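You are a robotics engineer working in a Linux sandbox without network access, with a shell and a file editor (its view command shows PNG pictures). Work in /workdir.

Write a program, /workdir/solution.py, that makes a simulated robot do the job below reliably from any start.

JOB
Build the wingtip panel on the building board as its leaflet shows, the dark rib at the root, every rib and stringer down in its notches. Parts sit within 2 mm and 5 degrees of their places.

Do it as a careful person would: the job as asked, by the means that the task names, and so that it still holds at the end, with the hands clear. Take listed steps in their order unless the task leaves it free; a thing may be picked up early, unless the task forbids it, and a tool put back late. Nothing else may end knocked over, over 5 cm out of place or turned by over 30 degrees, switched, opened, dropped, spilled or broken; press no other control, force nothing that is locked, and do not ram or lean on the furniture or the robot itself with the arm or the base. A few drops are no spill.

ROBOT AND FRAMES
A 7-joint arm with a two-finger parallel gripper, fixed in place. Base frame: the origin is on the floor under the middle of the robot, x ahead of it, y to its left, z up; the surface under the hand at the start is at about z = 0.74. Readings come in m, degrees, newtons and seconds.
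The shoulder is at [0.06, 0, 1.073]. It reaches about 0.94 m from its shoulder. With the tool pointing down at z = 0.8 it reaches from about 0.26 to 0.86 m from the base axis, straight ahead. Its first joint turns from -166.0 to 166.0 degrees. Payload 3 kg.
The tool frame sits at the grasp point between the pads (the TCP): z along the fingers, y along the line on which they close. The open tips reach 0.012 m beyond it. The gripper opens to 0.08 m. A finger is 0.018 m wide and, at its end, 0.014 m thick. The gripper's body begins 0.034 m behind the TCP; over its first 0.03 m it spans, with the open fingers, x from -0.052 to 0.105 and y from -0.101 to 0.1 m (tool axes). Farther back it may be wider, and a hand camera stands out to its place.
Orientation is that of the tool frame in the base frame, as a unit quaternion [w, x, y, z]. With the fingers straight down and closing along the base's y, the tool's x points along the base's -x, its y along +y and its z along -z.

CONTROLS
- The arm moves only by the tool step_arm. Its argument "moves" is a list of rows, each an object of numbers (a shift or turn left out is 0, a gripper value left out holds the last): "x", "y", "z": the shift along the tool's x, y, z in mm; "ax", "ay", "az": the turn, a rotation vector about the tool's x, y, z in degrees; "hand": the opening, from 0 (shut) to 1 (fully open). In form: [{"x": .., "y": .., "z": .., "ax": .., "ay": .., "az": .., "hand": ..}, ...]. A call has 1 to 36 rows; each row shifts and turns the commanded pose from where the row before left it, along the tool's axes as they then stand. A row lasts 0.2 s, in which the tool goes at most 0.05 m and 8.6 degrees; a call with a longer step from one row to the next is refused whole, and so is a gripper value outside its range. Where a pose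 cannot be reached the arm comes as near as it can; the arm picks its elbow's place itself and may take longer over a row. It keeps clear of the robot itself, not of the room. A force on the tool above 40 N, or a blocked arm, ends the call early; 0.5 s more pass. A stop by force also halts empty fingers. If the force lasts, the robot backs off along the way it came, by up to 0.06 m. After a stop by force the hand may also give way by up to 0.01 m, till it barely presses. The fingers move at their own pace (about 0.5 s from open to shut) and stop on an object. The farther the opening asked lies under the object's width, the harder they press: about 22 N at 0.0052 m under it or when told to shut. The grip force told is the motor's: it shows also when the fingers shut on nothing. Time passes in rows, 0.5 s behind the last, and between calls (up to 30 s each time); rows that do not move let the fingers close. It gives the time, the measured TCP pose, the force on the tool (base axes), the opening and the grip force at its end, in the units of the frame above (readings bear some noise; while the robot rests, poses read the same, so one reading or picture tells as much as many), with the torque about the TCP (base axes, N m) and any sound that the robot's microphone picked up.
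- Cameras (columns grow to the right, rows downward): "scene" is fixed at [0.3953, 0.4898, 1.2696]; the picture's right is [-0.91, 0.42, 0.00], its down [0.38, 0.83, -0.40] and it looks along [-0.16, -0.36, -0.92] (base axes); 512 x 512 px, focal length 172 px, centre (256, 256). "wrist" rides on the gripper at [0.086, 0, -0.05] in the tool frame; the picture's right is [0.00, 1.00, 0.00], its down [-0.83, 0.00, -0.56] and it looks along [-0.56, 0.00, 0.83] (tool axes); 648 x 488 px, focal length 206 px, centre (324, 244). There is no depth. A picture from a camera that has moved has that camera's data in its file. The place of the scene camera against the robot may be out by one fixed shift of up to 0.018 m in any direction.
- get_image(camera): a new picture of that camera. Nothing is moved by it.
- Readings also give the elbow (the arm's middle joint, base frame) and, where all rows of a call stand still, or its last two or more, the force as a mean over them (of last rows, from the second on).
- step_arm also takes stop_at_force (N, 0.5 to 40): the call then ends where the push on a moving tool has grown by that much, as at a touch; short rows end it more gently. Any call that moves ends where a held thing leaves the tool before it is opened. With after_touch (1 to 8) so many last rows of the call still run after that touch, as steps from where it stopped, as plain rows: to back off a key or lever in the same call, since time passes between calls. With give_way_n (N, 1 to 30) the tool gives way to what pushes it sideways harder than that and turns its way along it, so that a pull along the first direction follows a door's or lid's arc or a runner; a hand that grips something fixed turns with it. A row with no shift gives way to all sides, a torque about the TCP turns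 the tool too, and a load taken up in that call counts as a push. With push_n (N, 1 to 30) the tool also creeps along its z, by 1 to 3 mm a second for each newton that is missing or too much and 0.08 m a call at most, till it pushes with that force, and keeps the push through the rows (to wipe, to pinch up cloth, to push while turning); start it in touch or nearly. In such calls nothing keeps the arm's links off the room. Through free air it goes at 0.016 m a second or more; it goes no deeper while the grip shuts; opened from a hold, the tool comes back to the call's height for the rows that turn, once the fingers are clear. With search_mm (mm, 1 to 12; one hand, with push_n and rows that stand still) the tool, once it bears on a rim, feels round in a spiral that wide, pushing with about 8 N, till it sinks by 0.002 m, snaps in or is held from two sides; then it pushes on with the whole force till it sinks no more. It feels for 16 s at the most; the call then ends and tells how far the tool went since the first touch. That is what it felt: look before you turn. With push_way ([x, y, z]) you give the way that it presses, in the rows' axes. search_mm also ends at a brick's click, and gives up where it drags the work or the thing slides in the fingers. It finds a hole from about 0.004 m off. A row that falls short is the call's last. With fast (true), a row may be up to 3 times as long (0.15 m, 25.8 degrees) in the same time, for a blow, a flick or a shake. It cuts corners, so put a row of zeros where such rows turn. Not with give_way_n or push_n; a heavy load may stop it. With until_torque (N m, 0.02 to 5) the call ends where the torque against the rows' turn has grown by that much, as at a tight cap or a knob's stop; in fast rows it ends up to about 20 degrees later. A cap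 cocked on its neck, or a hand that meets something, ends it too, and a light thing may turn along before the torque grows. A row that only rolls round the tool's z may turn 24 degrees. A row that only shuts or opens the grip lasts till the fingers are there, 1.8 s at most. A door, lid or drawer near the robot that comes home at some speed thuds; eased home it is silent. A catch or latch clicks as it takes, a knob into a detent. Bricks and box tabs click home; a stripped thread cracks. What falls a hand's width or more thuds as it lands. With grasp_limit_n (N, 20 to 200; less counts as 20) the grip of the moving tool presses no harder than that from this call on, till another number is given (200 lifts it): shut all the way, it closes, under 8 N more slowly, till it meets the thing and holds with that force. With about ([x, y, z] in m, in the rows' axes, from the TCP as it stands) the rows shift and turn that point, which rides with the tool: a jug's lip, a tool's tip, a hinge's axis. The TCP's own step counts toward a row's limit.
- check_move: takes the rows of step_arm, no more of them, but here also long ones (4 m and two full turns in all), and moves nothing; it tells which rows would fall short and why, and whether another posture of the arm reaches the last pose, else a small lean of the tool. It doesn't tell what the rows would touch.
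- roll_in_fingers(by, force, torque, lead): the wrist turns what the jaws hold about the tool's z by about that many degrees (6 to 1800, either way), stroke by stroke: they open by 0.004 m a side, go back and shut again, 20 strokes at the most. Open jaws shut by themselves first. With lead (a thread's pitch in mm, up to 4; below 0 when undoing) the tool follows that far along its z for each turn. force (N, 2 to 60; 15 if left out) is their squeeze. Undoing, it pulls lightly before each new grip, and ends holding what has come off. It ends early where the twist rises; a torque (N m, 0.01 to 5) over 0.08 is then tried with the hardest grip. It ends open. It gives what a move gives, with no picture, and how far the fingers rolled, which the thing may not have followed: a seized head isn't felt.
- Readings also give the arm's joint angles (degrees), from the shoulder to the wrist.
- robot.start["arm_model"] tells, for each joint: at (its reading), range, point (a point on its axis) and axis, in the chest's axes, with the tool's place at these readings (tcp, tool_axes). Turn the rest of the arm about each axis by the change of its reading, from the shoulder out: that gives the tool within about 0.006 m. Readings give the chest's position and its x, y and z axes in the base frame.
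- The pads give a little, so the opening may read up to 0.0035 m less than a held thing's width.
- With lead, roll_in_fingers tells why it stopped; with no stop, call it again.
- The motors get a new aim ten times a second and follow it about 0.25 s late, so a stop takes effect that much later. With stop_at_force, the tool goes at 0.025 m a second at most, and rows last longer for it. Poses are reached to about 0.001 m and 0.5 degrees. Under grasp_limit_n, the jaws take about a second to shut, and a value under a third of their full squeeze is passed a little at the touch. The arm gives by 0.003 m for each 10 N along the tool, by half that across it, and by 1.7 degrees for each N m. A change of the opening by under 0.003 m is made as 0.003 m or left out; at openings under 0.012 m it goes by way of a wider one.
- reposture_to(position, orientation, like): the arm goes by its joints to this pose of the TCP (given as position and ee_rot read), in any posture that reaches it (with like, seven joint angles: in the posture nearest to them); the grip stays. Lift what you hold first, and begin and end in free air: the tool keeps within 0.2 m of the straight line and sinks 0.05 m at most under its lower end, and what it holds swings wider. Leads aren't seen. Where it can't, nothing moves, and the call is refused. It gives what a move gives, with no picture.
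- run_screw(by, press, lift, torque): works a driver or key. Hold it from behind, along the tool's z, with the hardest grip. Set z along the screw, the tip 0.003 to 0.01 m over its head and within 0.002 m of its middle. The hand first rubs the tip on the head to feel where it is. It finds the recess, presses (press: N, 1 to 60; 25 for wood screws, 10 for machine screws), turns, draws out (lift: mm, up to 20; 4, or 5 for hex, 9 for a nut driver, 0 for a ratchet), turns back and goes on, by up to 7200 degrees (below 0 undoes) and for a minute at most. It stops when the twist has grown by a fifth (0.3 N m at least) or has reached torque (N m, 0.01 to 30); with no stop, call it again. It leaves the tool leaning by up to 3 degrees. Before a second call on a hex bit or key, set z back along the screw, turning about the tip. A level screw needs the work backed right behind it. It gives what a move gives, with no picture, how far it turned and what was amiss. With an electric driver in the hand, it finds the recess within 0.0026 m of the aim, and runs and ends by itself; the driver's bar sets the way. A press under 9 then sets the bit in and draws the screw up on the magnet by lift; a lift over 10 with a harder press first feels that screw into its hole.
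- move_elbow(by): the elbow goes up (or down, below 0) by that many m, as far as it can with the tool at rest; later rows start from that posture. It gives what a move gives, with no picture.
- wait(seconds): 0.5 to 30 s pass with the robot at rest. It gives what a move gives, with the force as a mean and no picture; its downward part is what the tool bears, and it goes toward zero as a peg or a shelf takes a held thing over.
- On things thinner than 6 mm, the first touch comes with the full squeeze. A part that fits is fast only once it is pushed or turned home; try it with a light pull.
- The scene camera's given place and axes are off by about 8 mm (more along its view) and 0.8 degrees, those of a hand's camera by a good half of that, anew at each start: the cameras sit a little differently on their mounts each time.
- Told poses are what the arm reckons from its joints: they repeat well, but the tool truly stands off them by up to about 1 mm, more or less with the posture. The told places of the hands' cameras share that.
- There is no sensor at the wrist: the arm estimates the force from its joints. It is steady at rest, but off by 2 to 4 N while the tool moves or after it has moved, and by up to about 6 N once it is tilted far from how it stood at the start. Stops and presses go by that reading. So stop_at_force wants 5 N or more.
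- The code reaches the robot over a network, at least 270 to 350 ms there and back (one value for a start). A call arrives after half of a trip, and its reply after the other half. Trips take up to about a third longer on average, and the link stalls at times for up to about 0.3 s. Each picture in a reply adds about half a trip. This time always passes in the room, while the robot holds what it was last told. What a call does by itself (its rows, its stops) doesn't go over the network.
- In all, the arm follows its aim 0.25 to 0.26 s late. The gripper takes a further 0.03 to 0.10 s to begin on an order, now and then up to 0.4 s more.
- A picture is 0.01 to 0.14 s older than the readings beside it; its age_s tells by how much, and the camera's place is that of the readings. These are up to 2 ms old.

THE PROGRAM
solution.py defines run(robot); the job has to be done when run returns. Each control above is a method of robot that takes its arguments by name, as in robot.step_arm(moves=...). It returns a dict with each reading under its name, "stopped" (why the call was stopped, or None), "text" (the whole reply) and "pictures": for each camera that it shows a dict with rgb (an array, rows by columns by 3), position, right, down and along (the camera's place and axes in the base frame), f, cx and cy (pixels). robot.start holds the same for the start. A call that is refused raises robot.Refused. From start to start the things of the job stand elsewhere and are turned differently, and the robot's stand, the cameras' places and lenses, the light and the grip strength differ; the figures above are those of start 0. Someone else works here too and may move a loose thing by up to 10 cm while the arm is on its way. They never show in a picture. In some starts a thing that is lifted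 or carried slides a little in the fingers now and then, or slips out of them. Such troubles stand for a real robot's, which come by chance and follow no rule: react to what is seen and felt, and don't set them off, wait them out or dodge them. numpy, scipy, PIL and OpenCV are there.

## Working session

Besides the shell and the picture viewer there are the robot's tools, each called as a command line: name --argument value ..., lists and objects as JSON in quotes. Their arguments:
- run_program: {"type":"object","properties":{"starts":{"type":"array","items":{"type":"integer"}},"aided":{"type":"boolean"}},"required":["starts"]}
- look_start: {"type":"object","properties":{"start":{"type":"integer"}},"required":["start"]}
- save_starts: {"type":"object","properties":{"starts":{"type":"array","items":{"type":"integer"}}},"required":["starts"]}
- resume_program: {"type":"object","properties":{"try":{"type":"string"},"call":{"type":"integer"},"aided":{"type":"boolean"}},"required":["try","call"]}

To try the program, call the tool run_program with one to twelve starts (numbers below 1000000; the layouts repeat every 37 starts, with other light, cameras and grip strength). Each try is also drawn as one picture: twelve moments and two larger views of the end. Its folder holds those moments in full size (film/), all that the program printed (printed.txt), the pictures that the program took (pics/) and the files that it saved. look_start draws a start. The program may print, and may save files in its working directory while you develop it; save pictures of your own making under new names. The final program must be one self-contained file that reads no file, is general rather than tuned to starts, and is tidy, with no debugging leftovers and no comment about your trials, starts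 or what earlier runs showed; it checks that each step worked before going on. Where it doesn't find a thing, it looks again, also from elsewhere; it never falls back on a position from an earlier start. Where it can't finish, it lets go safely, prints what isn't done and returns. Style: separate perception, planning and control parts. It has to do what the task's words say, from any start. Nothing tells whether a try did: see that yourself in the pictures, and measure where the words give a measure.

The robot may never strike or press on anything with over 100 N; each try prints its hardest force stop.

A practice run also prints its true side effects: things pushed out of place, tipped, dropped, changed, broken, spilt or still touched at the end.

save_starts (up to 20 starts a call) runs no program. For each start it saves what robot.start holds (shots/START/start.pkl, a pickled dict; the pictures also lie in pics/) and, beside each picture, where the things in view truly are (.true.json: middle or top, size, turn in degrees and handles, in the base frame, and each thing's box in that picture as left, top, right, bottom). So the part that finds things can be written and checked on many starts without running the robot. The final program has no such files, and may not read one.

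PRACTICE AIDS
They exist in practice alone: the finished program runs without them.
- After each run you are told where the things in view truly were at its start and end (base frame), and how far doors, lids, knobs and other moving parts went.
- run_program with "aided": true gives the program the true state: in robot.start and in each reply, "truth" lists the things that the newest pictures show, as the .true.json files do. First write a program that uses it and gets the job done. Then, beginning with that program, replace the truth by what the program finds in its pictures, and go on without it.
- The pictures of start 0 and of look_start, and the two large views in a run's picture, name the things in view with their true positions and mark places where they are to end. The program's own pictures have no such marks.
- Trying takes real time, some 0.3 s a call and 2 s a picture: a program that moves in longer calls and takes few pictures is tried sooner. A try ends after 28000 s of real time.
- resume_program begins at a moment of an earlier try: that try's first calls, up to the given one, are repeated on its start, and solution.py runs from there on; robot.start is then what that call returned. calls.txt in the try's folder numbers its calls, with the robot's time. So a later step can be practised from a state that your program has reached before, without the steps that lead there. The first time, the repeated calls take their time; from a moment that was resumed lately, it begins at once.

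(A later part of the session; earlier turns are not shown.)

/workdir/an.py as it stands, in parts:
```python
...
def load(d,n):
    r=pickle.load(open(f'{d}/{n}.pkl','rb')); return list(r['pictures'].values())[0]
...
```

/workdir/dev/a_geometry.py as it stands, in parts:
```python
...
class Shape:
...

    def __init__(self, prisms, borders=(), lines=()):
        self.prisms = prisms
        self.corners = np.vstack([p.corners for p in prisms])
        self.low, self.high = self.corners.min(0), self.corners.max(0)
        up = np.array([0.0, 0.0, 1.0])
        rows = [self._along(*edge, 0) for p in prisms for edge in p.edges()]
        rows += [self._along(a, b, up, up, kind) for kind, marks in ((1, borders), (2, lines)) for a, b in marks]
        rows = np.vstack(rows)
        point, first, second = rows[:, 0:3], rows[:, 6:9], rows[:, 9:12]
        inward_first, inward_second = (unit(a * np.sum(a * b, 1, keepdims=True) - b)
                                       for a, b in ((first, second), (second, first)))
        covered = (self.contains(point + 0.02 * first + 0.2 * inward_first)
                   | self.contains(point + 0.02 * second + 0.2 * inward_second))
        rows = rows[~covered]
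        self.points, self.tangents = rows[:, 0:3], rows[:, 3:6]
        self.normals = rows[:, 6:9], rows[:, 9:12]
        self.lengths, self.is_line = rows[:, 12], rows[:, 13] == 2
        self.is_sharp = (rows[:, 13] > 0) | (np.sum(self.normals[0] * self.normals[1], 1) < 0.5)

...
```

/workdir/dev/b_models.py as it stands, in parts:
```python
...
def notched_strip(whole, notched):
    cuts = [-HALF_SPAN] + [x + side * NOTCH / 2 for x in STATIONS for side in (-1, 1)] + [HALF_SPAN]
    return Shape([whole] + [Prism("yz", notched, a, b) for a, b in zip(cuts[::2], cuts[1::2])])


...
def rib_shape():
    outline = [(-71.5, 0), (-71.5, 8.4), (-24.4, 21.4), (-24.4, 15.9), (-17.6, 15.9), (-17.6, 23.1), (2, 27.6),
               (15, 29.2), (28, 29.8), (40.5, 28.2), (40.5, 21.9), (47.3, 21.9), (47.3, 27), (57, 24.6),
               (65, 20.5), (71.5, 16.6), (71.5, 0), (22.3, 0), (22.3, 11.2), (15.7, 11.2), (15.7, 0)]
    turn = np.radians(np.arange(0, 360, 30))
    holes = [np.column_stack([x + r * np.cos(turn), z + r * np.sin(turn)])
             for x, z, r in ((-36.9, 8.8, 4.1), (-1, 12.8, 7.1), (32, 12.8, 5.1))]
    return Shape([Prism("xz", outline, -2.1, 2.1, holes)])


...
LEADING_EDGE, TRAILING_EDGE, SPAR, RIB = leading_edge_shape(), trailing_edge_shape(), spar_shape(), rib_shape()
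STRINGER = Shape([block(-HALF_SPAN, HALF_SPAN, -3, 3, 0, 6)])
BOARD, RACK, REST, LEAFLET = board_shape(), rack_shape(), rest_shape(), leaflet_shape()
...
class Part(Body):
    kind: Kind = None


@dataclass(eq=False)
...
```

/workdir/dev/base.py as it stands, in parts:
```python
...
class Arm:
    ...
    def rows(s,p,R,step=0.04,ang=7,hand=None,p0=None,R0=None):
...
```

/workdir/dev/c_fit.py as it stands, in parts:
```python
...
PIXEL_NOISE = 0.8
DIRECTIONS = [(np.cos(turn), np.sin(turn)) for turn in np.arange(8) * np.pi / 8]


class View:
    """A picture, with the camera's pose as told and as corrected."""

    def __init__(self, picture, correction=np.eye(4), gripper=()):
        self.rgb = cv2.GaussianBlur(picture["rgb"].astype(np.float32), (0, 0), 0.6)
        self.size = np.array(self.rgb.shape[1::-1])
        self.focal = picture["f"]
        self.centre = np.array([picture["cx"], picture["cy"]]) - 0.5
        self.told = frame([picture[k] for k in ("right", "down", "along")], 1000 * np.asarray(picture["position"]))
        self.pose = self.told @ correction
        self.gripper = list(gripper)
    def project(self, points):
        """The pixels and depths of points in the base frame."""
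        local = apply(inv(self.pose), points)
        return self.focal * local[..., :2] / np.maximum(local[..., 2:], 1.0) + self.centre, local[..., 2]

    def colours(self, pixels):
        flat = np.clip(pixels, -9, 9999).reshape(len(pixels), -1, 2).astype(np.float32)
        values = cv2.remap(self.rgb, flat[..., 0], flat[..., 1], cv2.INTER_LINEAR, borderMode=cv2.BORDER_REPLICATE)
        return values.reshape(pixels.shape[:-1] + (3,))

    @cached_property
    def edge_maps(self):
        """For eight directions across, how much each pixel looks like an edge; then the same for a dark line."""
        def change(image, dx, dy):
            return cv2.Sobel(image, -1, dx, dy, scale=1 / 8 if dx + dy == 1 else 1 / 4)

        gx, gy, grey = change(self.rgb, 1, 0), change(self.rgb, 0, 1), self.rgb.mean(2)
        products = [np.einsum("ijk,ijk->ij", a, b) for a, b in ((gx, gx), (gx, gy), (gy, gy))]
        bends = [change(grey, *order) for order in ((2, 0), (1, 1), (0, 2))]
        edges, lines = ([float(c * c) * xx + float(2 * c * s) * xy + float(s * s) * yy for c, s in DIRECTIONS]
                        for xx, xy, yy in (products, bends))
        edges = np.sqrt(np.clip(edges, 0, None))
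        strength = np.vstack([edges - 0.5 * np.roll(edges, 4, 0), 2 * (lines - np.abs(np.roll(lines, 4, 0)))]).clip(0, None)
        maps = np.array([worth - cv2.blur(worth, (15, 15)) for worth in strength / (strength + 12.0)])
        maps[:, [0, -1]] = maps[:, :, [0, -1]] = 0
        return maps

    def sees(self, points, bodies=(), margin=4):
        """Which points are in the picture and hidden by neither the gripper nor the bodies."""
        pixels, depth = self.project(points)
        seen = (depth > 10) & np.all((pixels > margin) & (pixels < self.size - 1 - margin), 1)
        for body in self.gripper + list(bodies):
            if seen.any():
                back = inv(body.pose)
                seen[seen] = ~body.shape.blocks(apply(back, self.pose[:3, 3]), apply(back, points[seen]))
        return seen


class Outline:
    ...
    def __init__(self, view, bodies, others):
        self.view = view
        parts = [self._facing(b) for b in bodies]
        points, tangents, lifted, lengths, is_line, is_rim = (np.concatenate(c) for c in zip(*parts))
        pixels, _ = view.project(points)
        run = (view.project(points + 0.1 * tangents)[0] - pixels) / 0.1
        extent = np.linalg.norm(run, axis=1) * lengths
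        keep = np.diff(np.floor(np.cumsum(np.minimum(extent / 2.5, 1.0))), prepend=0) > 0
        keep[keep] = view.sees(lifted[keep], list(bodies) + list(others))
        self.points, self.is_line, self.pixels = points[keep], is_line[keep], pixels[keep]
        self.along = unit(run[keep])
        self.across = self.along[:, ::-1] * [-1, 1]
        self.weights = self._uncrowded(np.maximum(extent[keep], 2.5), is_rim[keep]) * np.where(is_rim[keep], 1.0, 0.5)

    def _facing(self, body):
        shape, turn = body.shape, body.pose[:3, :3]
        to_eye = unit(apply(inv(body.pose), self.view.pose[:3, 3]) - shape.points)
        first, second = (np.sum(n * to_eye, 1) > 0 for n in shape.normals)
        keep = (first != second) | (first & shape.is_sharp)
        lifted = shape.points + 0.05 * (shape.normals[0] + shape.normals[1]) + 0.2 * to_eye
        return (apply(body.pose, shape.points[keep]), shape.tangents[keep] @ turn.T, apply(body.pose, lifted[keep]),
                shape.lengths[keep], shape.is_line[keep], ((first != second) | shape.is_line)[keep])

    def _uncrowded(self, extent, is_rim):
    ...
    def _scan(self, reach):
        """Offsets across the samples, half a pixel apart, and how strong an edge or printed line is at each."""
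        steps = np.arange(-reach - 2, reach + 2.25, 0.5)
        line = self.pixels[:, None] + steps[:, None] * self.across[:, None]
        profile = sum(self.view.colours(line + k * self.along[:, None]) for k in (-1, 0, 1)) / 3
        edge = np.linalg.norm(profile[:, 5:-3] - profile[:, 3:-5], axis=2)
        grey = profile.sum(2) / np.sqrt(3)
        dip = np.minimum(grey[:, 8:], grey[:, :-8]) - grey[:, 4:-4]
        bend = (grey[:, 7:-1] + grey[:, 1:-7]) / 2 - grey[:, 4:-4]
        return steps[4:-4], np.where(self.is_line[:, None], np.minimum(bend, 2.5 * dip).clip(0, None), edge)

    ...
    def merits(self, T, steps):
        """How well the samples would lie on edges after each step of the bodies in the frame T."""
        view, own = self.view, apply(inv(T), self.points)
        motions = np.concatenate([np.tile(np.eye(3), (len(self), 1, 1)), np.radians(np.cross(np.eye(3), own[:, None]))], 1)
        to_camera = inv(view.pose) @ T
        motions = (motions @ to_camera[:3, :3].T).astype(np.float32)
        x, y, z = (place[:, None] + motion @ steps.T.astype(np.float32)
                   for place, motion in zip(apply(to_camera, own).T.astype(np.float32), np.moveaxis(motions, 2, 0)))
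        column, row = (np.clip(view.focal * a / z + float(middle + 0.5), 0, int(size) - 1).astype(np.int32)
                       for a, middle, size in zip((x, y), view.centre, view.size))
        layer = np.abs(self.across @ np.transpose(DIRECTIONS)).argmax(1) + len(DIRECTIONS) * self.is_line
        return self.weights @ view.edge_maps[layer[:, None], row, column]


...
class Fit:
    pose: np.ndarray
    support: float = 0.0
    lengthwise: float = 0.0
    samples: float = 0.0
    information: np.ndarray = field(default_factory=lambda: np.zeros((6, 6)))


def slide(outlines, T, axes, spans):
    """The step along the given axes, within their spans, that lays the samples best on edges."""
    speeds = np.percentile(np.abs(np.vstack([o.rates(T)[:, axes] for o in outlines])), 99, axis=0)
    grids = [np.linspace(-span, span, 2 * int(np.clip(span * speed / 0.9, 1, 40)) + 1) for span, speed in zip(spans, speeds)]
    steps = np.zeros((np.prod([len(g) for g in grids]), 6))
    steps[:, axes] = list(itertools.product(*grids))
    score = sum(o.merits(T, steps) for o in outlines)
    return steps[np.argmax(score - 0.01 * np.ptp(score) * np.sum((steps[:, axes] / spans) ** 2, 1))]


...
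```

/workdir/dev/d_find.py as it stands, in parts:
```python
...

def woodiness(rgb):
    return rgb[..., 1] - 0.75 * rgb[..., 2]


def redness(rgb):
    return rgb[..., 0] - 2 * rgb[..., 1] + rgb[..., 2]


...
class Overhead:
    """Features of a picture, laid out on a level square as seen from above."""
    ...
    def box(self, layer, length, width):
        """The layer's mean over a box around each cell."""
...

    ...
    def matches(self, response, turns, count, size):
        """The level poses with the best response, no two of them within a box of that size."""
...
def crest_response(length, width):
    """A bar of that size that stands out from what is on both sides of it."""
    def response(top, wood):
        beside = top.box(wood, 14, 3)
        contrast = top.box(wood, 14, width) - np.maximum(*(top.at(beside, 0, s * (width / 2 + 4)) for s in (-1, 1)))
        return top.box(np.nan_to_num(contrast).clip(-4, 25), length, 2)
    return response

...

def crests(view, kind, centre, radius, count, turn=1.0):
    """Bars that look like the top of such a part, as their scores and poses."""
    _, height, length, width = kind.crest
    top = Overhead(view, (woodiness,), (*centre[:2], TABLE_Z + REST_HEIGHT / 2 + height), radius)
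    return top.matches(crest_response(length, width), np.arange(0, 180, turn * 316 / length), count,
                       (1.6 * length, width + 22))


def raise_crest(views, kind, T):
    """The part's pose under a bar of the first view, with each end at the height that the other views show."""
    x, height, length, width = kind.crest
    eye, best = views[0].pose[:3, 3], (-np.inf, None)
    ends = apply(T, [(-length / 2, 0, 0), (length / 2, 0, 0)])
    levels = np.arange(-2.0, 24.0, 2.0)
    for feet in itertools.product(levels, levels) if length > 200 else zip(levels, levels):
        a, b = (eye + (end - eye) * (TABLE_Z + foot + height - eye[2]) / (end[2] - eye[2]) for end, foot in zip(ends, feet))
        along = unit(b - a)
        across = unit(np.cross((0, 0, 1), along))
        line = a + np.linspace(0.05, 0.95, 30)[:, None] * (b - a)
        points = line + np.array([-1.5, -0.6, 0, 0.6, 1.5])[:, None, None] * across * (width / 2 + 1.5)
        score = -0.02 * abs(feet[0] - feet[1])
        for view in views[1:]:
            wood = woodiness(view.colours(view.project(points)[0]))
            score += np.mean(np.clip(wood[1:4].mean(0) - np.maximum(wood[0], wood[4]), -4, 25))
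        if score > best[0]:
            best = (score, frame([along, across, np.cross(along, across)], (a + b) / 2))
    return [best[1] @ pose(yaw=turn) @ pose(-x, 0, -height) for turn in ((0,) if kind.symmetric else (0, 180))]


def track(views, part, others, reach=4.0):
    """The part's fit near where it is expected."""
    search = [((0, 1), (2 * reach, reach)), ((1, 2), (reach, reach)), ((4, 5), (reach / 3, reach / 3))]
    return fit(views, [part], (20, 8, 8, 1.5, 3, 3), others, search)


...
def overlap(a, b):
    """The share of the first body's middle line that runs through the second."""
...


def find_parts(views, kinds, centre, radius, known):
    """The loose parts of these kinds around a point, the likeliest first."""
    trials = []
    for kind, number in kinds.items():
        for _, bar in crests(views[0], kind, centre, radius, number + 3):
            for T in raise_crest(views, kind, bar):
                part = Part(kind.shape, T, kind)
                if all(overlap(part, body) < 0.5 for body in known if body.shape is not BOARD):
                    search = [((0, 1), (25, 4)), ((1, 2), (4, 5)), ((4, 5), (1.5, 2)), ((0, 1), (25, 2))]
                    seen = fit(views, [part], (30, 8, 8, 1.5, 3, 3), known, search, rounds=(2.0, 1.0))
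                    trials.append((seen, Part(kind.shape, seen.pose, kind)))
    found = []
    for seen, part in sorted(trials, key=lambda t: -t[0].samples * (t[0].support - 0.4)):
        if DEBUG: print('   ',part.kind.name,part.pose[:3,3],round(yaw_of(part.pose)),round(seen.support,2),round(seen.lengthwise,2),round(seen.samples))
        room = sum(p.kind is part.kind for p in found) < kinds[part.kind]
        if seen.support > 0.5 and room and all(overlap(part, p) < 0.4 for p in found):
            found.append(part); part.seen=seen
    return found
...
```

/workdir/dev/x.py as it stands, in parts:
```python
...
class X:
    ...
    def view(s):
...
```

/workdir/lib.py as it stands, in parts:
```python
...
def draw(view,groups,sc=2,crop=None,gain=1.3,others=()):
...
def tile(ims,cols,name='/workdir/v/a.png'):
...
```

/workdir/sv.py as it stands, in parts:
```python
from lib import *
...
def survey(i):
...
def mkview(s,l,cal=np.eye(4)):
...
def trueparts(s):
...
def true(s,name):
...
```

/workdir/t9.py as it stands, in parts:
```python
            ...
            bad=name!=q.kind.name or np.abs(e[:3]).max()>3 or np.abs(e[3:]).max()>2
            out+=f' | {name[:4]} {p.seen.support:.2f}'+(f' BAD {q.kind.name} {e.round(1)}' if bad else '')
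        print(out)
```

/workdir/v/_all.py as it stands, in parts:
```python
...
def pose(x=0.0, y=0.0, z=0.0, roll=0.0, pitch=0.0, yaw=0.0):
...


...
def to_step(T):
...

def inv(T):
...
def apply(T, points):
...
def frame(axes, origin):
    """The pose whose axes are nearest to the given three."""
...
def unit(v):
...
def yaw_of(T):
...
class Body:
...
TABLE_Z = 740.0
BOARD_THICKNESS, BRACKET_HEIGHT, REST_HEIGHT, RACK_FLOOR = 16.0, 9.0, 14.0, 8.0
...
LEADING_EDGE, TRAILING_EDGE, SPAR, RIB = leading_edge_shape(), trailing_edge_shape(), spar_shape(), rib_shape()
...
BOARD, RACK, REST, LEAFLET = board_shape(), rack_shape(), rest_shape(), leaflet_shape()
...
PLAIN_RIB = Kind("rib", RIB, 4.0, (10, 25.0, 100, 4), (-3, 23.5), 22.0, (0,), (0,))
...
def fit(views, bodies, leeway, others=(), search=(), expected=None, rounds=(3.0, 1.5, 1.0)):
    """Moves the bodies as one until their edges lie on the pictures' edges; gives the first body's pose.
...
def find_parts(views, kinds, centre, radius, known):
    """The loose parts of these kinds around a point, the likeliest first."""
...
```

```bash
cd /workdir && python3 - <<'E'
s=open('dev/d_find.py').read()
s=s.replace('''        return top.box(np.nan_to_num(contrast).clip(-4, 25), length, 2)
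''','''        unseen = top.box(np.isnan(contrast).astype(np.float32), length, 2)
        return top.box(np.nan_to_num(contrast, nan=8).clip(-4, 25), length, 2) * (unseen < 0.4)
''')
a=s.index('def crests'); b=s.index('def track')
s=s[:a]+'''def crests(view, kind, centre, radius, count):
    """Bars that look like the top of such a part, as their scores and poses."""
    _, height, length, width = kind.crest
    top = Overhead(view, (woodiness,), (*centre[:2], TABLE_Z + REST_HEIGHT / 2 + height), radius)
    return top.matches(crest_response(length, width), np.arange(0, 180, 316 / length), count, (1.6 * length, width + 22))


def poses_under(views, kind, bar):
    """The poses that a part may have whose top the first view shows as this bar."""
    x, height, length, width = kind.crest
    eye, ends = views[0].pose[:3, 3], apply(bar, [(-length / 2, 0, 0), (length / 2, 0, 0)])

    def raised(levels):
        a, b = eye + (ends - eye) * ((TABLE_Z + height + np.array(levels) - eye[2]) / (ends[:, 2] - eye[2]))[:, None]
        along, across = unit(b - a), unit(np.cross((0, 0, 1), b - a))
        return frame([along, across, np.cross(along, across)], (a + b) / 2)

    def contrast(T):
        wood = np.array([woodiness(v.colours(v.project(apply(T, band))[0])) for v in views])
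        return np.clip(wood[:, 1:4].mean(1) - np.maximum(wood[:, 0], wood[:, 4]), -4, 25).mean() - abs(T[2, 0])

    band = np.array([[(a * length, b * (width / 2 + 1.5), 0) for a in np.linspace(-0.45, 0.45, 30)]
                     for b in (-1.5, -0.6, 0, 0.6, 1.5)])
    if kind.shape is RIB:
        tops = [raised((level, level)) for level in (0, RACK_FLOOR, BOARD_THICKNESS)]
    else:
        tops = [max(map(raised, itertools.product(range(0, 25, 2), repeat=2)), key=contrast)]
    return [T @ pose(yaw=turn) @ pose(-x, 0, -height) for T in tops for turn in ((0,) if kind.symmetric else (0, 180))]


'''+s[b:]
s=s.replace('raise_crest(','poses_under(')
s=s.replace('''                    search = [((0, 1), (25, 4)), ((1, 2), (4, 5)), ((4, 5), (1.5, 2)), ((0, 1), (25, 2))]
                    seen = fit(views, [part], (30, 8, 8, 1.5, 3, 3), known, search, rounds=(2.0, 1.0))
''','''                    if kind.shape is RIB:
                        leeway, search = (30, 8, 1, 1, 0.3, 9), [((1, 5), (6, 9)), ((0, 1), (35, 3)), ((1, 5), (3, 3))]
                    else:
                        leeway, search = (30, 8, 3, 0.5, 2, 3), [((1, 2), (4, 4)), ((4, 5), (1.5, 2)), ((0, 1), (25, 2))]
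                    seen = fit(views, [part], leeway, known, search, rounds=(2.0, 1.0))
''')
open('dev/d_find.py','w').write(s)
E
python3 t9.py | cut -c1-330 | grep -v leaf; python3 t9.py 2 | cut -c1-200 | head -24
```

```text
   5.6s n5 | trai 0.90 | lead 0.84 | spar 0.76 | stri 0.93 | stri 0.92
   1.6s n6 | dark 0.87 | rib 0.82 | rib 0.81 BAD rib [   1.3   -0.9    8.3    0.1    0.1 -179.4] | rib 0.80 | rib 0.70 BAD rib [-1.7  2.9 -7.2 -0.4  0.   0.5] | rib 0.66 BAD rib [-2.6  3.8 -7.3 -0.   0.   0.6]
   5.4s n5 | trai 0.87 | lead 0.87 | spar 0.84 | stri 0.91 | stri 0.93
   1.5s n6 | rib 0.92 BAD rib [-0.6  0.2  7.5  1.2 -0.  -0. ] | dark 0.90 | rib 0.88 | rib 0.82 | rib 0.83 | rib 0.50 BAD rib [ -24.     1.2   -7.8    0.    -0.  -171.6]
   5.6s n5 | lead 0.95 | trai 0.94 | stri 0.94 | spar 0.71 BAD stringer [  0.2  -0.  -16.3  -0.7  -0.    0.2] | stri 0.54 BAD spar [-1.5 -3.3 21.4  0.   1.5  0.9]
   1.7s n6 | rib 0.92 | rib 0.91 | rib 0.91 | rib 0.90 | dark 0.90 | rib 0.72 BAD rib [-2.8 -4.9  7.9  1.4  0.1  0.3]
   5.4s n5 | spar 0.93 | lead 0.92 | trai 0.92 | stri 0.94 | stri 0.92
   1.5s n6 | rib 0.93 | rib 0.90 | dark 0.89 | rib 0.70 BAD rib [ 2.1  3.  -6.2 -0.3  0.   0.9] | rib 0.60 BAD rib [-0.3  4.8 -7.4  0.5  0.1  1.2] | rib 0.51 BAD rib [  -2.3    4.3   -8.     0.     0.3 -171.3]
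   5.4s n5 | lead 0.86 | spar 0.83 | trai 0.92 | stri 0.92 | stri 0.93 BAD stringer [ 3.5  0.5 -0.1  0.  -0.3  0.3]
   1.6s n6 | rib 0.92 BAD rib [-0.6 -0.   7.9  0.3 -0.  -0.4] | rib 0.86 | dark 0.90 | rib 0.86 | rib 0.72 BAD rib [ 0.8  3.9 -7.4 -0.9 -0.1 -0.5] | rib 0.73 BAD rib [-1.6  5.1 -7.3 -0.6 -0.   0.1]
   5.6s n5 | lead 0.94 | spar 0.90 | trai 0.90 | stri 0.91 | stri 0.89
   1.5s n6 | rib 0.89 | dark 0.92 | rib 0.87 BAD rib [-1.1 -0.1  7.4  1.   0.  -0.5] | rib 0.89 | rib 0.86 | rib 0.70 BAD rib [ 0.1  3.8 -6.7 -0.6 -0.  -0.1]
   5.4s n5 | lead 0.91 | trai 0.88 | spar 0.87 | stri 0.92 | stri 0.89
   1.7s n6 | rib 0.87 | rib 0.86 | dark 0.89 | rib 0.87 | rib 0.73 BAD rib [-0.1  2.9 -5.  -0.2  0.   0.6] | rib 0.74 BAD rib [ 0.5  2.3 -5.  -0.2  0.   0.6]
   5.6s n5 | lead 0.92 | spar 0.91 | trai 0.89 | stri 0.92 | stri 0.90
   1.6s n6 | rib 0.90 | dark 0.88 | rib 0.83 | rib 0.90 | rib 0.64 BAD rib [-1.   1.9 -5.1 -0.2  0.   0.9] | rib 0.60 BAD rib [-0.8  3.4 -5.7  0.2 -0.   1. ]
   5.5s n5 | lead 0.94 | spar 0.95 | trai 0.91 | stri 0.93 | stri 0.90
   1.7s n6 | rib 0.90 | rib 0.90 | rib 0.90 | rib 0.97 | dark 0.88 | rib 0.76 BAD rib [-0.8  3.8 -7.  -0.8 -0.  -0.3]
   5.4s n5 | lead 0.93 | spar 0.93 | trai 0.92 | stri 0.92 | stri 0.90
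   1.6s n6 | rib 0.94 | rib 0.94 | rib 0.87 | rib 0.78 BAD rib [-0.8  3.  -4.7 -0.1  0.   0.9] | dark 0.77 BAD dark rib [-0.6  2.5 -5.9 -0.1  0.   0.9] | rib 0.59 BAD rib [-0.6 -3.9  9.4  1.   0.1  1.2]
   5.5s n5 | spar 0.90 | lead 0.84 | stri 0.92 | trai 0.89 | stri 0.92
   1.6s n6 | dark 0.92 | rib 0.87 | rib 0.82 | rib 0.78 | rib 0.68 BAD rib [-0.4  1.8 -4.9  0.   0.   0.5] | rib 0.62 BAD rib [-3.8 -6.6  8.1  0.8  0.1  1.2]
   5.4s n5 | lead 0.88 | trai 0.87 | spar 0.83 BAD spar [ 0.6  0.5  3.2 -0.6 -0.  -0.1] | stri 0.89 BAD stringer [ 2.3  0.7  3.3  0.1 -0.3 -0.1] | stri 0.88
   1.6s n6 | rib 0.90 | rib 0.90 | rib 0.92 | rib 0.92 | dark 0.71 BAD dark rib [-1.6 -0.9  6.1  0.8 -0.  -0.4] | rib 0.57 BAD rib [ 0.5  4.6 -6.7 -0.4 -0.   0.9]
   5.3s n5 | spar 0.89 | lead 0.88 | trai 0.88 | stri 0.92 | stri 0.91
   1.6s n5 | rib 0.92 BAD rib [-1.3 -0.6  8.2 -0.2  0.  -0.3] | rib 0.87 | rib 0.80 | dark 0.65 BAD dark rib [ 2.2  2.1 -7.5 -0.6  0.  -0.4] | rib 0.60 BAD rib [ 0.7  3.4 -6.7 -0.3  0.   0.6]
2  leaf [ 4.22  3.34 -0.13 -0.11] 0.89 394
    leading edge [584.68 227.07 754.01] 45 0.95 0.85 627
    trailing edge [649.34 217.13 754.14] 41 0.94 0.88 441
    stringer [697.38 162.21 753.97] 41 0.94 0.74 424
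    spar [588.67 223.26 755.59] 45 0.74 0.54 611
    stringer [587.45 235.43 758.99] 45 0.84 0.28 414
    spar [697.14 162.36 737.94] 41 0.73 0.36 514
    spar [676.18 187.13 737.73] 41 0.71 0.39 538
    stringer [675.63 186.98 753.74] 41 0.89 0.84 305
    spar [743.87  87.44 748.28] 23 0.63 0.77 590
    leading edge [647.58 211.53 752.77] -139 0.64 0.38 534
    trailing edge [656.   223.4  756.24] -139 0.6 0.22 581
    trailing edge [590.36 227.07 753.84] 46 0.7 0.42 375
    leading edge [591.85 235.12 743.5 ] -135 0.55 0.39 494
    trailing edge [746.22  76.22 736.37] 25 0.52 0.37 580
    stringer [743.87  85.4  761.44] 24 0.54 0.72 475
    trailing edge [596.85 233.69 760.61] -134 0.53 0.29 523
    leading edge [695.44 167.05 752.43] -139 0.46 0.16 614
    leading edge [680.81 185.   753.  ] 41 0.45 0.14 599
    trailing edge [694.84 168.59 744.33] -138 0.46 0.31 493
    stringer [ 801.23 -163.54  742.78] 125 0.82 0.76 65
    trailing edge [761.27  88.72 737.06] -155 0.45 0.37 336
    leading edge [682.17 184.48 745.64] -138 0.43 0.34 541
    leading edge [645.51 210.67 752.78] 41 0.41 0.21 610
```

```bash
cd /workdir && cat > t10.py <<'E'
from sv import *
ims=[]
for i in (3,12):
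    s=survey(i); cal,B=pickle.load(open(f'v/cal{i}.pkl','rb')); Bt=true(s,'building board')@pose(y=1,z=16)
    views=[mkview(s,l,cal) for l in s['log'] if l[0]=='rib holder']; c=true(s,'rib holder')[:3,3]
    tp=[p for p in trueparts(s) if p.shape is RIB]
    print([ (round(f.support,2),to_step(inv(p.pose)@f.pose).round(1)) for p in tp for f in [fit(views,[p],(30,8,1,1,.3,9),[q for q in tp if q is not p])]])
    found=find_parts(views,{PLAIN_RIB:6},c,220,[Body(BOARD,Bt)])
    for v in views:
        u=v.project(c)[0]; ims.append(draw(v,found,4,(max(0,u[0]-110),max(0,u[1]-110),u[0]+110,u[1]+70)))
tile(ims,2)
E
python3 t10.py
```

```text
[(np.float64(0.89), array([ 0.3,  0.3, -0.8,  0. ,  0. ,  0.6])), (np.float64(0.87), array([ 0.8,  0.8, -0.5, -0.1, -0. ,  0.6])), (np.float64(0.83), array([-0.1,  0.4, -0.3,  0.1,  0. ,  0.5])), (np.float64(0.87), array([ 0.5,  0.6, -0.6,  0. , -0. ,  0.6])), (np.float64(0.9), array([ 0. ,  0. , -0.5,  0.4, -0. ,  0.6])), (np.float64(0.93), array([ 0.5,  0.2, -0.3,  0.2, -0. ,  0.6]))]
[(np.float64(0.87), array([ 0.6, -0.5,  0.3,  0.4,  0. , -0.2])), (np.float64(0.83), array([ 0.4, -0.9,  0.6, -0.2,  0. , -0.2])), (np.float64(0.81), array([-0.2, -1. ,  0.3, -0.1, -0. , -0.4])), (np.float64(0.82), array([-0.2, -0.7,  0.7, -0. , -0. , -0.3])), (np.float64(0.87), array([-0.2, -0.5,  0.7, -0.1,  0. , -0.2])), (np.float64(0.84), array([ 0.6, -0.6,  0.5, -0.6, -0. , -0.3]))]
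```

View /workdir/v/a.png

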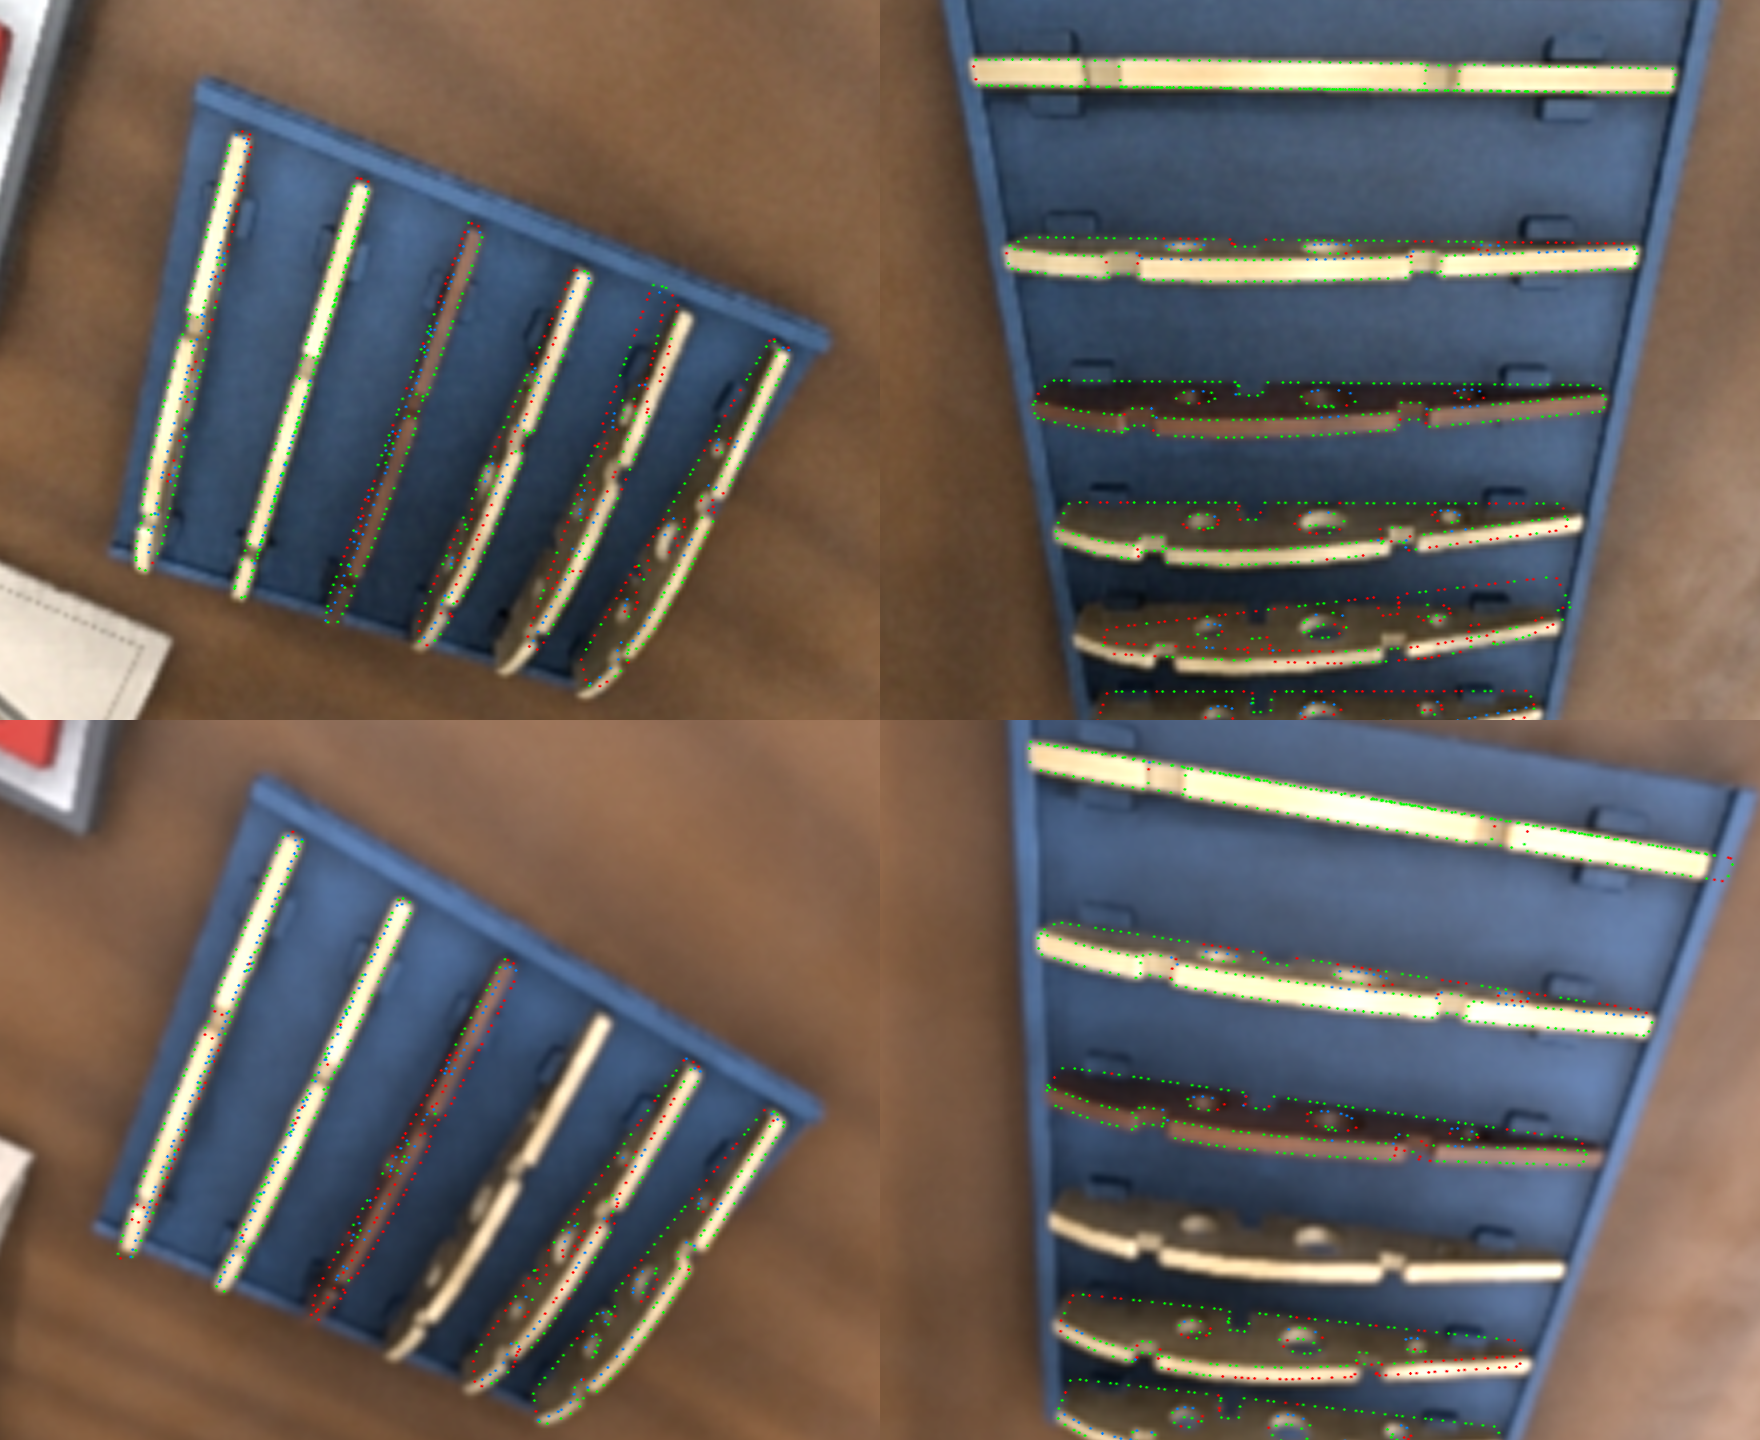

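```bash
cd /workdir && python3 - <<'E'
s=open('dev/d_find.py').read()
a=s.index('def find_parts')
s=s[:a]+'''def search_part(views, part, others):
    """The part's fit from a rough guess."""
    if part.shape is RIB:
        return fit(views, [part], (30, 8, 1, 1, 0.3, 9), others, [((0, 1, 5), (26, 5, 7))], rounds=(2.0, 1.0))
    search = [((1, 2), (4, 4)), ((4, 5), (1.5, 2)), ((0, 1), (25, 2))]
    if part.shape is SPAR:
        return fit(views, [part], (30, 8, 3, 5, 2, 3), others, search + [((1, 3), (5, 12))], rounds=(2.0, 1.0))
    return fit(views, [part], (30, 8, 3, 0.5, 2, 3), others, search, rounds=(2.0, 1.0))


def find_parts(views, kinds, centre, radius, known):
    """The loose parts of these kinds around a point, the likeliest first."""
    trials = []
    for kind, number in kinds.items():
        for _, bar in crests(views[0], kind, centre, radius, number + 3):
            guesses = [Part(kind.shape, T, kind) for T in poses_under(views, kind, bar)]
            if all(overlap(guesses[0], body) < 0.5 for body in known if body.shape is not BOARD):
                seen = max((search_part(views, part, known) for part in guesses), key=lambda f: f.quality)
                trials.append(Part(kind.shape, seen.pose, kind, seen.quality * min(1.0, seen.samples / 100)))
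                trials[-1].seen=seen
    found = []
    for part in sorted(trials, key=lambda p: 0.2 * (p.shape is STRINGER) - p.quality):
        if DEBUG: seen=part.seen; print('   ',part.kind.name,part.pose[:3,3],round(yaw_of(part.pose)),round(seen.support,2),round(seen.lengthwise,2),round(seen.samples))
        room = sum(p.kind is part.kind for p in found) < kinds[part.kind]
        if part.quality > 0.62 and room and all(overlap(part, p) < 0.4 for p in found):
            found.append(part)
    return found
DEBUG=0
'''
open('dev/d_find.py','w').write(s)
s=open('dev/c_fit.py').read()
s=s.replace('''    information: np.ndarray = field(default_factory=lambda: np.zeros((6, 6)))
''','''    information: np.ndarray = field(default_factory=lambda: np.zeros((6, 6)))

    @property
    def quality(self):
        return (self.support + self.lengthwise) / 2
''')
s=s.replace('''    grids = [np.linspace(-span, span, 2 * int(np.clip(span * speed / 0.9, 1, 40)) + 1) for span, speed in zip(spans, speeds)]
''','''    counts = np.clip(spans * speeds / (0.45 * len(axes)), 1, 40).astype(int)
    grids = [np.linspace(-span, span, 2 * count + 1) for span, count in zip(spans, counts)]
''')
open('dev/c_fit.py','w').write(s)
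s=open('dev/b_models.py').read()
s=s.replace('''    kind: Kind = None
''','''    kind: Kind = None
    quality: float = 0.0
''')
open('dev/b_models.py','w').write(s)
s=open('t9.py').read().replace('{p.seen.support:.2f}','{p.quality:.2f}')
open('t9.py','w').write(s)
E
python3 t9.py | cut -c1-330 | grep -v leaf
```

```text
   5.0s n5 | trai 0.88 | lead 0.85 | spar 0.74 | stri 0.77 | stri 0.76
   2.6s n3 | rib 0.76 BAD rib [-3.8 -1.1  8.  -0.1 -0.   0.4] | rib 0.75 | dark 0.74
   5.0s n5 | lead 0.80 | trai 0.74 | spar 0.70 | stri 0.68 | stri 0.64
   2.5s n3 | rib 0.83 | dark 0.79 | rib 0.67 BAD rib [-7.9  0.3  0.5  0.7 -0.  -0.1]
   5.2s n5 | trai 0.91 | lead 0.90 | spar 0.90 BAD spar [-0.8  1.7  8.6  8.6  3.1 -0.3] | stri 0.87 | stri 0.84
   2.6s n5 | rib 0.86 | rib 0.85 | dark 0.81 | rib 0.65 BAD rib [ 49.8  -0.6   0.3   0.1   0.1 179.6] | rib 0.63 BAD rib [-6.3 -0.7 -0.5 -0.8 -0.  -0.5]
   5.3s n5 | trai 0.88 | lead 0.87 | spar 0.83 | stri 0.72 | stri 0.70
   2.0s n3 | rib 0.80 | rib 0.74 BAD rib [-6.1  0.1 -0.7  0.1 -0.   0.6] | dark 0.64 BAD dark rib [ 0.7  2.2 -7.1 -0.4  0.   0.7]
   5.2s n4 | trai 0.89 | spar 0.81 | lead 0.80 | stri 0.88
   2.8s n5 | dark 0.80 | rib 0.77 | rib 0.76 | rib 0.75 | rib 0.70 BAD rib [-7.6  0.2  0.1 -0.2 -0.  -0.3]
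   5.1s n5 | lead 0.88 | trai 0.83 | spar 0.83 | stri 0.72 | stri 0.70
   2.2s n3 | rib 0.82 | dark 0.80 | rib 0.75
   5.0s n5 | lead 0.84 | trai 0.78 | spar 0.75 | stri 0.67 | stri 0.67
   2.2s n5 | rib 0.84 | rib 0.82 | rib 0.81 | dark 0.81 | rib 0.78
   5.0s n5 | spar 0.86 | lead 0.85 | trai 0.77 | stri 0.68 | stri 0.65
   2.5s n3 | rib 0.82 | dark 0.76 | rib 0.65 BAD rib [   0.     0.1    8.6   -0.    -1.6 -179.8]
   5.2s n5 | lead 0.89 | spar 0.88 | trai 0.86 | stri 0.83 | stri 0.75
   2.7s n5 | rib 0.88 | rib 0.82 | rib 0.75 | dark 0.73 | rib 0.62 BAD rib [-3.8 -0.4 -0.8 -0.1 -0.  -0.4]
   5.0s n5 | trai 0.89 | lead 0.87 | spar 0.86 | stri 0.84 | stri 0.82
   2.4s n3 | rib 0.86 | rib 0.86 | dark 0.82
   5.2s n5 | trai 0.86 | spar 0.85 | lead 0.78 | stri 0.82 | stri 0.79
   2.0s n2 | dark 0.78 | rib 0.75
   5.1s n5 | lead 0.73 | trai 0.68 | spar 0.62 BAD spar [ 0.6  0.3  3.1 -1.  -0.  -0.1] | stri 0.65 BAD stringer [ 2.3  0.7  3.3  0.1 -0.3 -0.1] | stri 0.64
   2.6s n1 | rib 0.65 BAD rib [-6.5  0.9  0.6  0.3 -0.  -0.1]
   5.5s n5 | spar 0.84 | trai 0.83 | lead 0.81 | stri 0.76 | stri 0.69
   2.1s n1 | rib 0.80
```

```bash
cd /workdir && python3 - <<'E'
s=open('dev/a_geometry.py').read()
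s=s.replace('''    def __init__(self, prisms, borders=(), lines=()):
        self.prisms = prisms
''','''    def __init__(self, prisms, borders=(), lines=(), wooden=False):
        self.prisms, self.wooden = prisms, wooden
''')
s=s.replace('''        rows = rows[~covered]
''','''        rows, self.inward = rows[~covered], (inward_first[~covered], inward_second[~covered])
''')
open('dev/a_geometry.py','w').write(s)
s=open('dev/b_models.py').read()
s=s.replace('zip(cuts[::2], cuts[1::2])])','zip(cuts[::2], cuts[1::2])], wooden=True)').replace('-2.1, 2.1, holes)])','-2.1, 2.1, holes)], wooden=True)').replace('-3, 3, 0, 6)])','-3, 3, 0, 6)], wooden=True)')
open('dev/b_models.py','w').write(s)

s=open('dev/d_find.py').read()
a=s.index('def woodiness'); b=s.index('def redness')
s=s[:a]+s[b:]
s=s.replace("[((0, 1, 5), (26, 5, 7))]","[((1, 5), (6, 8)), ((0, 1), (30, 3)), ((1, 5), (3, 3))]")
open('dev/d_find.py','w').write(s)

s=open('dev/c_fit.py').read()
s=s.replace('''

class View:''','''

def woodiness(rgb):
    return rgb[..., 1] - 0.75 * rgb[..., 2]


class View:''',1)
a=s.index('    @cached_property'); b=s.index('    def sees(self')
s=s[:a]+'''    @cached_property
    def edge_maps(self):
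        """How much each pixel looks like an edge, a dark line, and an edge with wood ahead or behind, in each direction."""
        def change(image, dx, dy):
            return cv2.Sobel(image, -1, dx, dy, scale=1 / 8 if dx + dy == 1 else 1 / 4)

        def directed(xx, xy, yy):
            return np.array([c * c * xx + 2 * c * s * xy + s * s * yy for c, s in DIRECTIONS])

        gx, gy = change(self.rgb, 1, 0), change(self.rgb, 0, 1)
        edges = np.sqrt(directed(*(np.einsum("ijk,ijk->ij", a, b) for a, b in ((gx, gx), (gx, gy), (gy, gy)))).clip(0))
        lines = directed(*(change(self.rgb.mean(2), *order) for order in ((2, 0), (1, 1), (0, 2))))
        wood = np.array([woodiness(c * gx + s * gy) for c, s in DIRECTIONS])
        edges, lines = edges - 0.5 * np.roll(edges, 4, 0), 2 * (lines - np.abs(np.roll(lines, 4, 0)))
        strength = np.vstack([edges, lines, edges - 4 * (-wood).clip(0), edges - 4 * wood.clip(0)]).clip(0)
        maps = np.array([worth - cv2.blur(worth, (15, 15)) for worth in strength / (strength + 12.0)])
        maps[:, [0, -1]] = maps[:, :, [0, -1]] = 0
        return maps

'''+s[b:]
s=s.replace("DIRECTIONS = [(np.cos(turn), np.sin(turn)) for turn in np.arange(8) * np.pi / 8]","DIRECTIONS = np.float32([(np.cos(turn), np.sin(turn)) for turn in np.arange(8) * np.pi / 8])")
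s=s.replace("points, tangents, lifted, lengths, is_line, is_rim = (","points, tangents, lifted, lengths, is_line, is_rim, to_top = (")
s=s.replace('''        self.across = self.along[:, ::-1] * [-1, 1]
''','''        self.across = self.along[:, ::-1] * [-1, 1]
        self.wood_side = np.sign(np.sum((view.project(self.points + to_top[keep])[0] - self.pixels) * self.across, 1))
        self.wood_side *= to_top[keep].any(1)
''')
s=s.replace('''        return (apply(body.pose, shape.points[keep]), shape.tangents[keep] @ turn.T, apply(body.pose, lifted[keep]),
                shape.lengths[keep], shape.is_line[keep], ((first != second) | shape.is_line)[keep])
''','''        lit = [(seen & (normals @ turn[2] > 0.6) & shape.wooden)[:, None] for seen, normals in zip((first, second), shape.normals)]
        to_top = (shape.inward[0] * lit[0] + shape.inward[1] * lit[1]) * (lit[0] != lit[1])
        return (apply(body.pose, shape.points[keep]), shape.tangents[keep] @ turn.T, apply(body.pose, lifted[keep]),
                shape.lengths[keep], shape.is_line[keep], ((first != second) | shape.is_line)[keep], to_top[keep] @ turn.T)
''')
s=s.replace('''        edge = np.linalg.norm(profile[:, 5:-3] - profile[:, 3:-5], axis=2)
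''','''        change = profile[:, 5:-3] - profile[:, 3:-5]
        edge = (np.linalg.norm(change, axis=2) - 4 * (-self.wood_side[:, None] * woodiness(change)).clip(0)).clip(0)
''')
s=s.replace('''        layer = np.abs(self.across @ np.transpose(DIRECTIONS)).argmax(1) + len(DIRECTIONS) * self.is_line
''','''        direction = np.abs(self.across @ DIRECTIONS.T).argmax(1)
        side = self.wood_side * np.sum(self.across * DIRECTIONS[direction], 1)
        layer = direction + len(DIRECTIONS) * np.select([self.is_line, side > 0, side < 0], [1, 2, 3])
''')
open('dev/c_fit.py','w').write(s)
s=open('dev/d_find.py').read().replace('part.quality > 0.62','part.quality > 0.5')
open('dev/d_find.py','w').write(s)
E
python3 t9.py | cut -c1-330 | grep -v leaf
```

```text
   5.2s n5 | trai 0.88 | lead 0.85 | spar 0.74 | stri 0.76 | stri 0.56
   1.8s n3 | rib 0.84 | rib 0.75 | dark 0.73
   5.5s n5 | lead 0.79 | spar 0.77 | trai 0.74 | stri 0.68 | stri 0.64
   1.7s n4 | rib 0.84 | rib 0.82 | rib 0.80 | dark 0.79
   5.5s n5 | trai 0.91 | lead 0.90 | spar 0.90 BAD spar [-0.8  1.7  8.6  8.6  3.1 -0.3] | stri 0.87 | stri 0.84
   1.7s n6 | rib 0.84 | rib 0.84 | rib 0.82 | rib 0.81 | dark 0.79 | rib 0.60 BAD rib [-2.4 -6.1  7.6  1.3  0.   0.1]
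   5.5s n5 | trai 0.88 | lead 0.87 | spar 0.83 | stri 0.72 | stri 0.70
   1.6s n4 | dark 0.81 | rib 0.80 | rib 0.68 | rib 0.64 BAD rib [ 1.5  2.7 -5.6 -0.2  0.   1. ]
   5.6s n5 | trai 0.89 | spar 0.81 | lead 0.80 | stri 0.89 | stri 0.88
   1.9s n5 | rib 0.84 | dark 0.80 | rib 0.78 | rib 0.64 BAD rib [-0.6  2.5 -7.3 -0.7  0.  -0.2] | rib 0.61 BAD rib [-0.9  3.8 -7.3 -0.8 -0.  -0.3]
   5.6s n5 | lead 0.88 | trai 0.83 | spar 0.82 | stri 0.72 | stri 0.70
   2.0s n3 | dark 0.80 | rib 0.74 | rib 0.74
   5.5s n5 | lead 0.84 | trai 0.78 | spar 0.75 | stri 0.67 | stri 0.67
   1.6s n5 | dark 0.82 | rib 0.82 | rib 0.77 | rib 0.64 BAD rib [ 0.   2.4 -5.3 -0.1  0.   0.6] | rib 0.58 BAD rib [-0.5  3.8 -6.1 -0.1 -0.   0.8]
   4.5s n5 | spar 0.86 | lead 0.84 | trai 0.77 | stri 0.68 | stri 0.65
   1.5s n4 | rib 0.80 | dark 0.75 | rib 0.75 | rib 0.56 BAD rib [-1.2  2.1 -5.4 -0.3  0.   1. ]
   4.4s n5 | lead 0.89 | spar 0.88 | trai 0.86 | stri 0.75 | stri 0.60
   1.4s n5 | rib 0.89 | dark 0.75 | rib 0.67 BAD rib [-2.6  4.3 -7.  -0.9 -0.   0.1] | rib 0.64 BAD rib [-3.1 -1.1 -5.9  0.3 -0.  -0.4] | rib 0.50 BAD rib [-25.2   2.6  -8.1   0.4   0.    2.9]
   4.3s n5 | trai 0.89 | lead 0.87 | spar 0.86 | stri 0.84 | stri 0.82
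   1.3s n5 | rib 0.85 | rib 0.84 | rib 0.83 | dark 0.81 | rib 0.69 BAD rib [-0.6  3.  -4.7 -0.2  0.   0.9]
   4.2s n5 | trai 0.87 | spar 0.84 | lead 0.78 | stri 0.82 | stri 0.79
   1.3s n5 | dark 0.81 | rib 0.75 | rib 0.74 | rib 0.58 BAD rib [-0.7  1.9 -5.1  0.   0.   0.5] | rib 0.57 BAD rib [-0.3  1.5 -5.3  0.4  0.   0.6]
   4.1s n5 | lead 0.74 | trai 0.66 | spar 0.63 BAD spar [ 0.8  0.3  3.1 -1.  -0.1 -0.1] | stri 0.65 BAD stringer [ 2.3  0.7  3.3  0.1 -0.3 -0.1] | stri 0.64
   1.3s n4 | rib 0.81 | rib 0.81 | dark 0.60 BAD dark rib [-0.3 -0.7  5.3  0.8 -0.1 -0.4] | rib 0.51 BAD rib [ 0.8  3.8 -6.1 -0.5  0.  -0.1]
   4.2s n5 | spar 0.84 | trai 0.83 | lead 0.81 | stri 0.76 | stri 0.69
   1.3s n3 | rib 0.82 | rib 0.79 | rib 0.53 BAD rib [ 0.8  3.4 -6.7 -0.3  0.   0.6]
```

```bash
cd /workdir && cat > t10.py <<'E'
from sv import *
for i in (12,):
    s=survey(i); cal,B=pickle.load(open(f'v/cal{i}.pkl','rb')); Bt=true(s,'building board')@pose(y=1,z=16)
    views=[mkview(s,l,cal) for l in s['log'] if l[0]=='rib holder']; c=true(s,'rib holder')[:3,3]
    tp=[p for p in trueparts(s) if p.shape is RIB]
    for sc,bar in crests(views[0],PLAIN_RIB,c,220,9):
        k=np.argmin([np.linalg.norm(q.pose[:3,3]-bar[:3,3]) for q in tp]); q=tp[k]
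        G=poses_under(views,PLAIN_RIB,bar); g=min(G[2:4],key=lambda T:abs(to_step(inv(q.pose)@T)[5]))
        f=search_part(views,Part(RIB,g,PLAIN_RIB),[])
        print(k,round(sc,1),to_step(inv(q.pose)@g),'->',to_step(inv(q.pose)@f.pose),round(f.support,2),round(f.lengthwise,2))
E
python3 t10.py
```

```text
3 25.0 [-33.38  -4.05   0.     0.     0.     4.72] -> [-29.51  -3.63  -0.02   0.48   0.02   5.33] 0.42 0.37
5 25.0 [ 1.49 -0.99  0.    0.    0.    1.56] -> [ 0.59 -0.63  0.56 -0.44 -0.01 -0.28] 0.85 0.74
4 25.0 [-32.24  -1.97   0.     0.     0.     1.56] -> [-0.31 -0.5   0.63 -0.06 -0.   -0.22] 0.88 0.76
2 23.8 [-35.95  -5.75   0.     0.     0.     7.88] -> [-6.28 -1.35  0.29  0.31  0.05  0.09] 0.6 0.36
1 23.4 [-31.74  -4.04   0.     0.     0.     4.72] -> [-20.62  -2.36  -0.6    0.36   0.03   2.79] 0.43 0.3
0 18.1 [-30.72  -2.13   0.     0.     0.     1.56] -> [-16.39  -0.94  -0.61   0.58  -0.01   0.65] 0.57 0.25
4 14.5 [49.43 -1.74  0.    0.    0.    1.56] -> [27.93 -0.46  0.1   0.02  0.   -1.93] 0.46 0.27
5 13.9 [-80.18  -1.22   0.     0.     0.     1.56] -> [-49.27  -0.39  -0.17  -0.03  -0.01  -0.19] 0.58 0.35
3 11.5 [53.99 -2.74  0.    0.    0.   -7.92] -> [49.6  -1.3   0.02  0.07 -0.   -9.79] 0.29 0.2
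```

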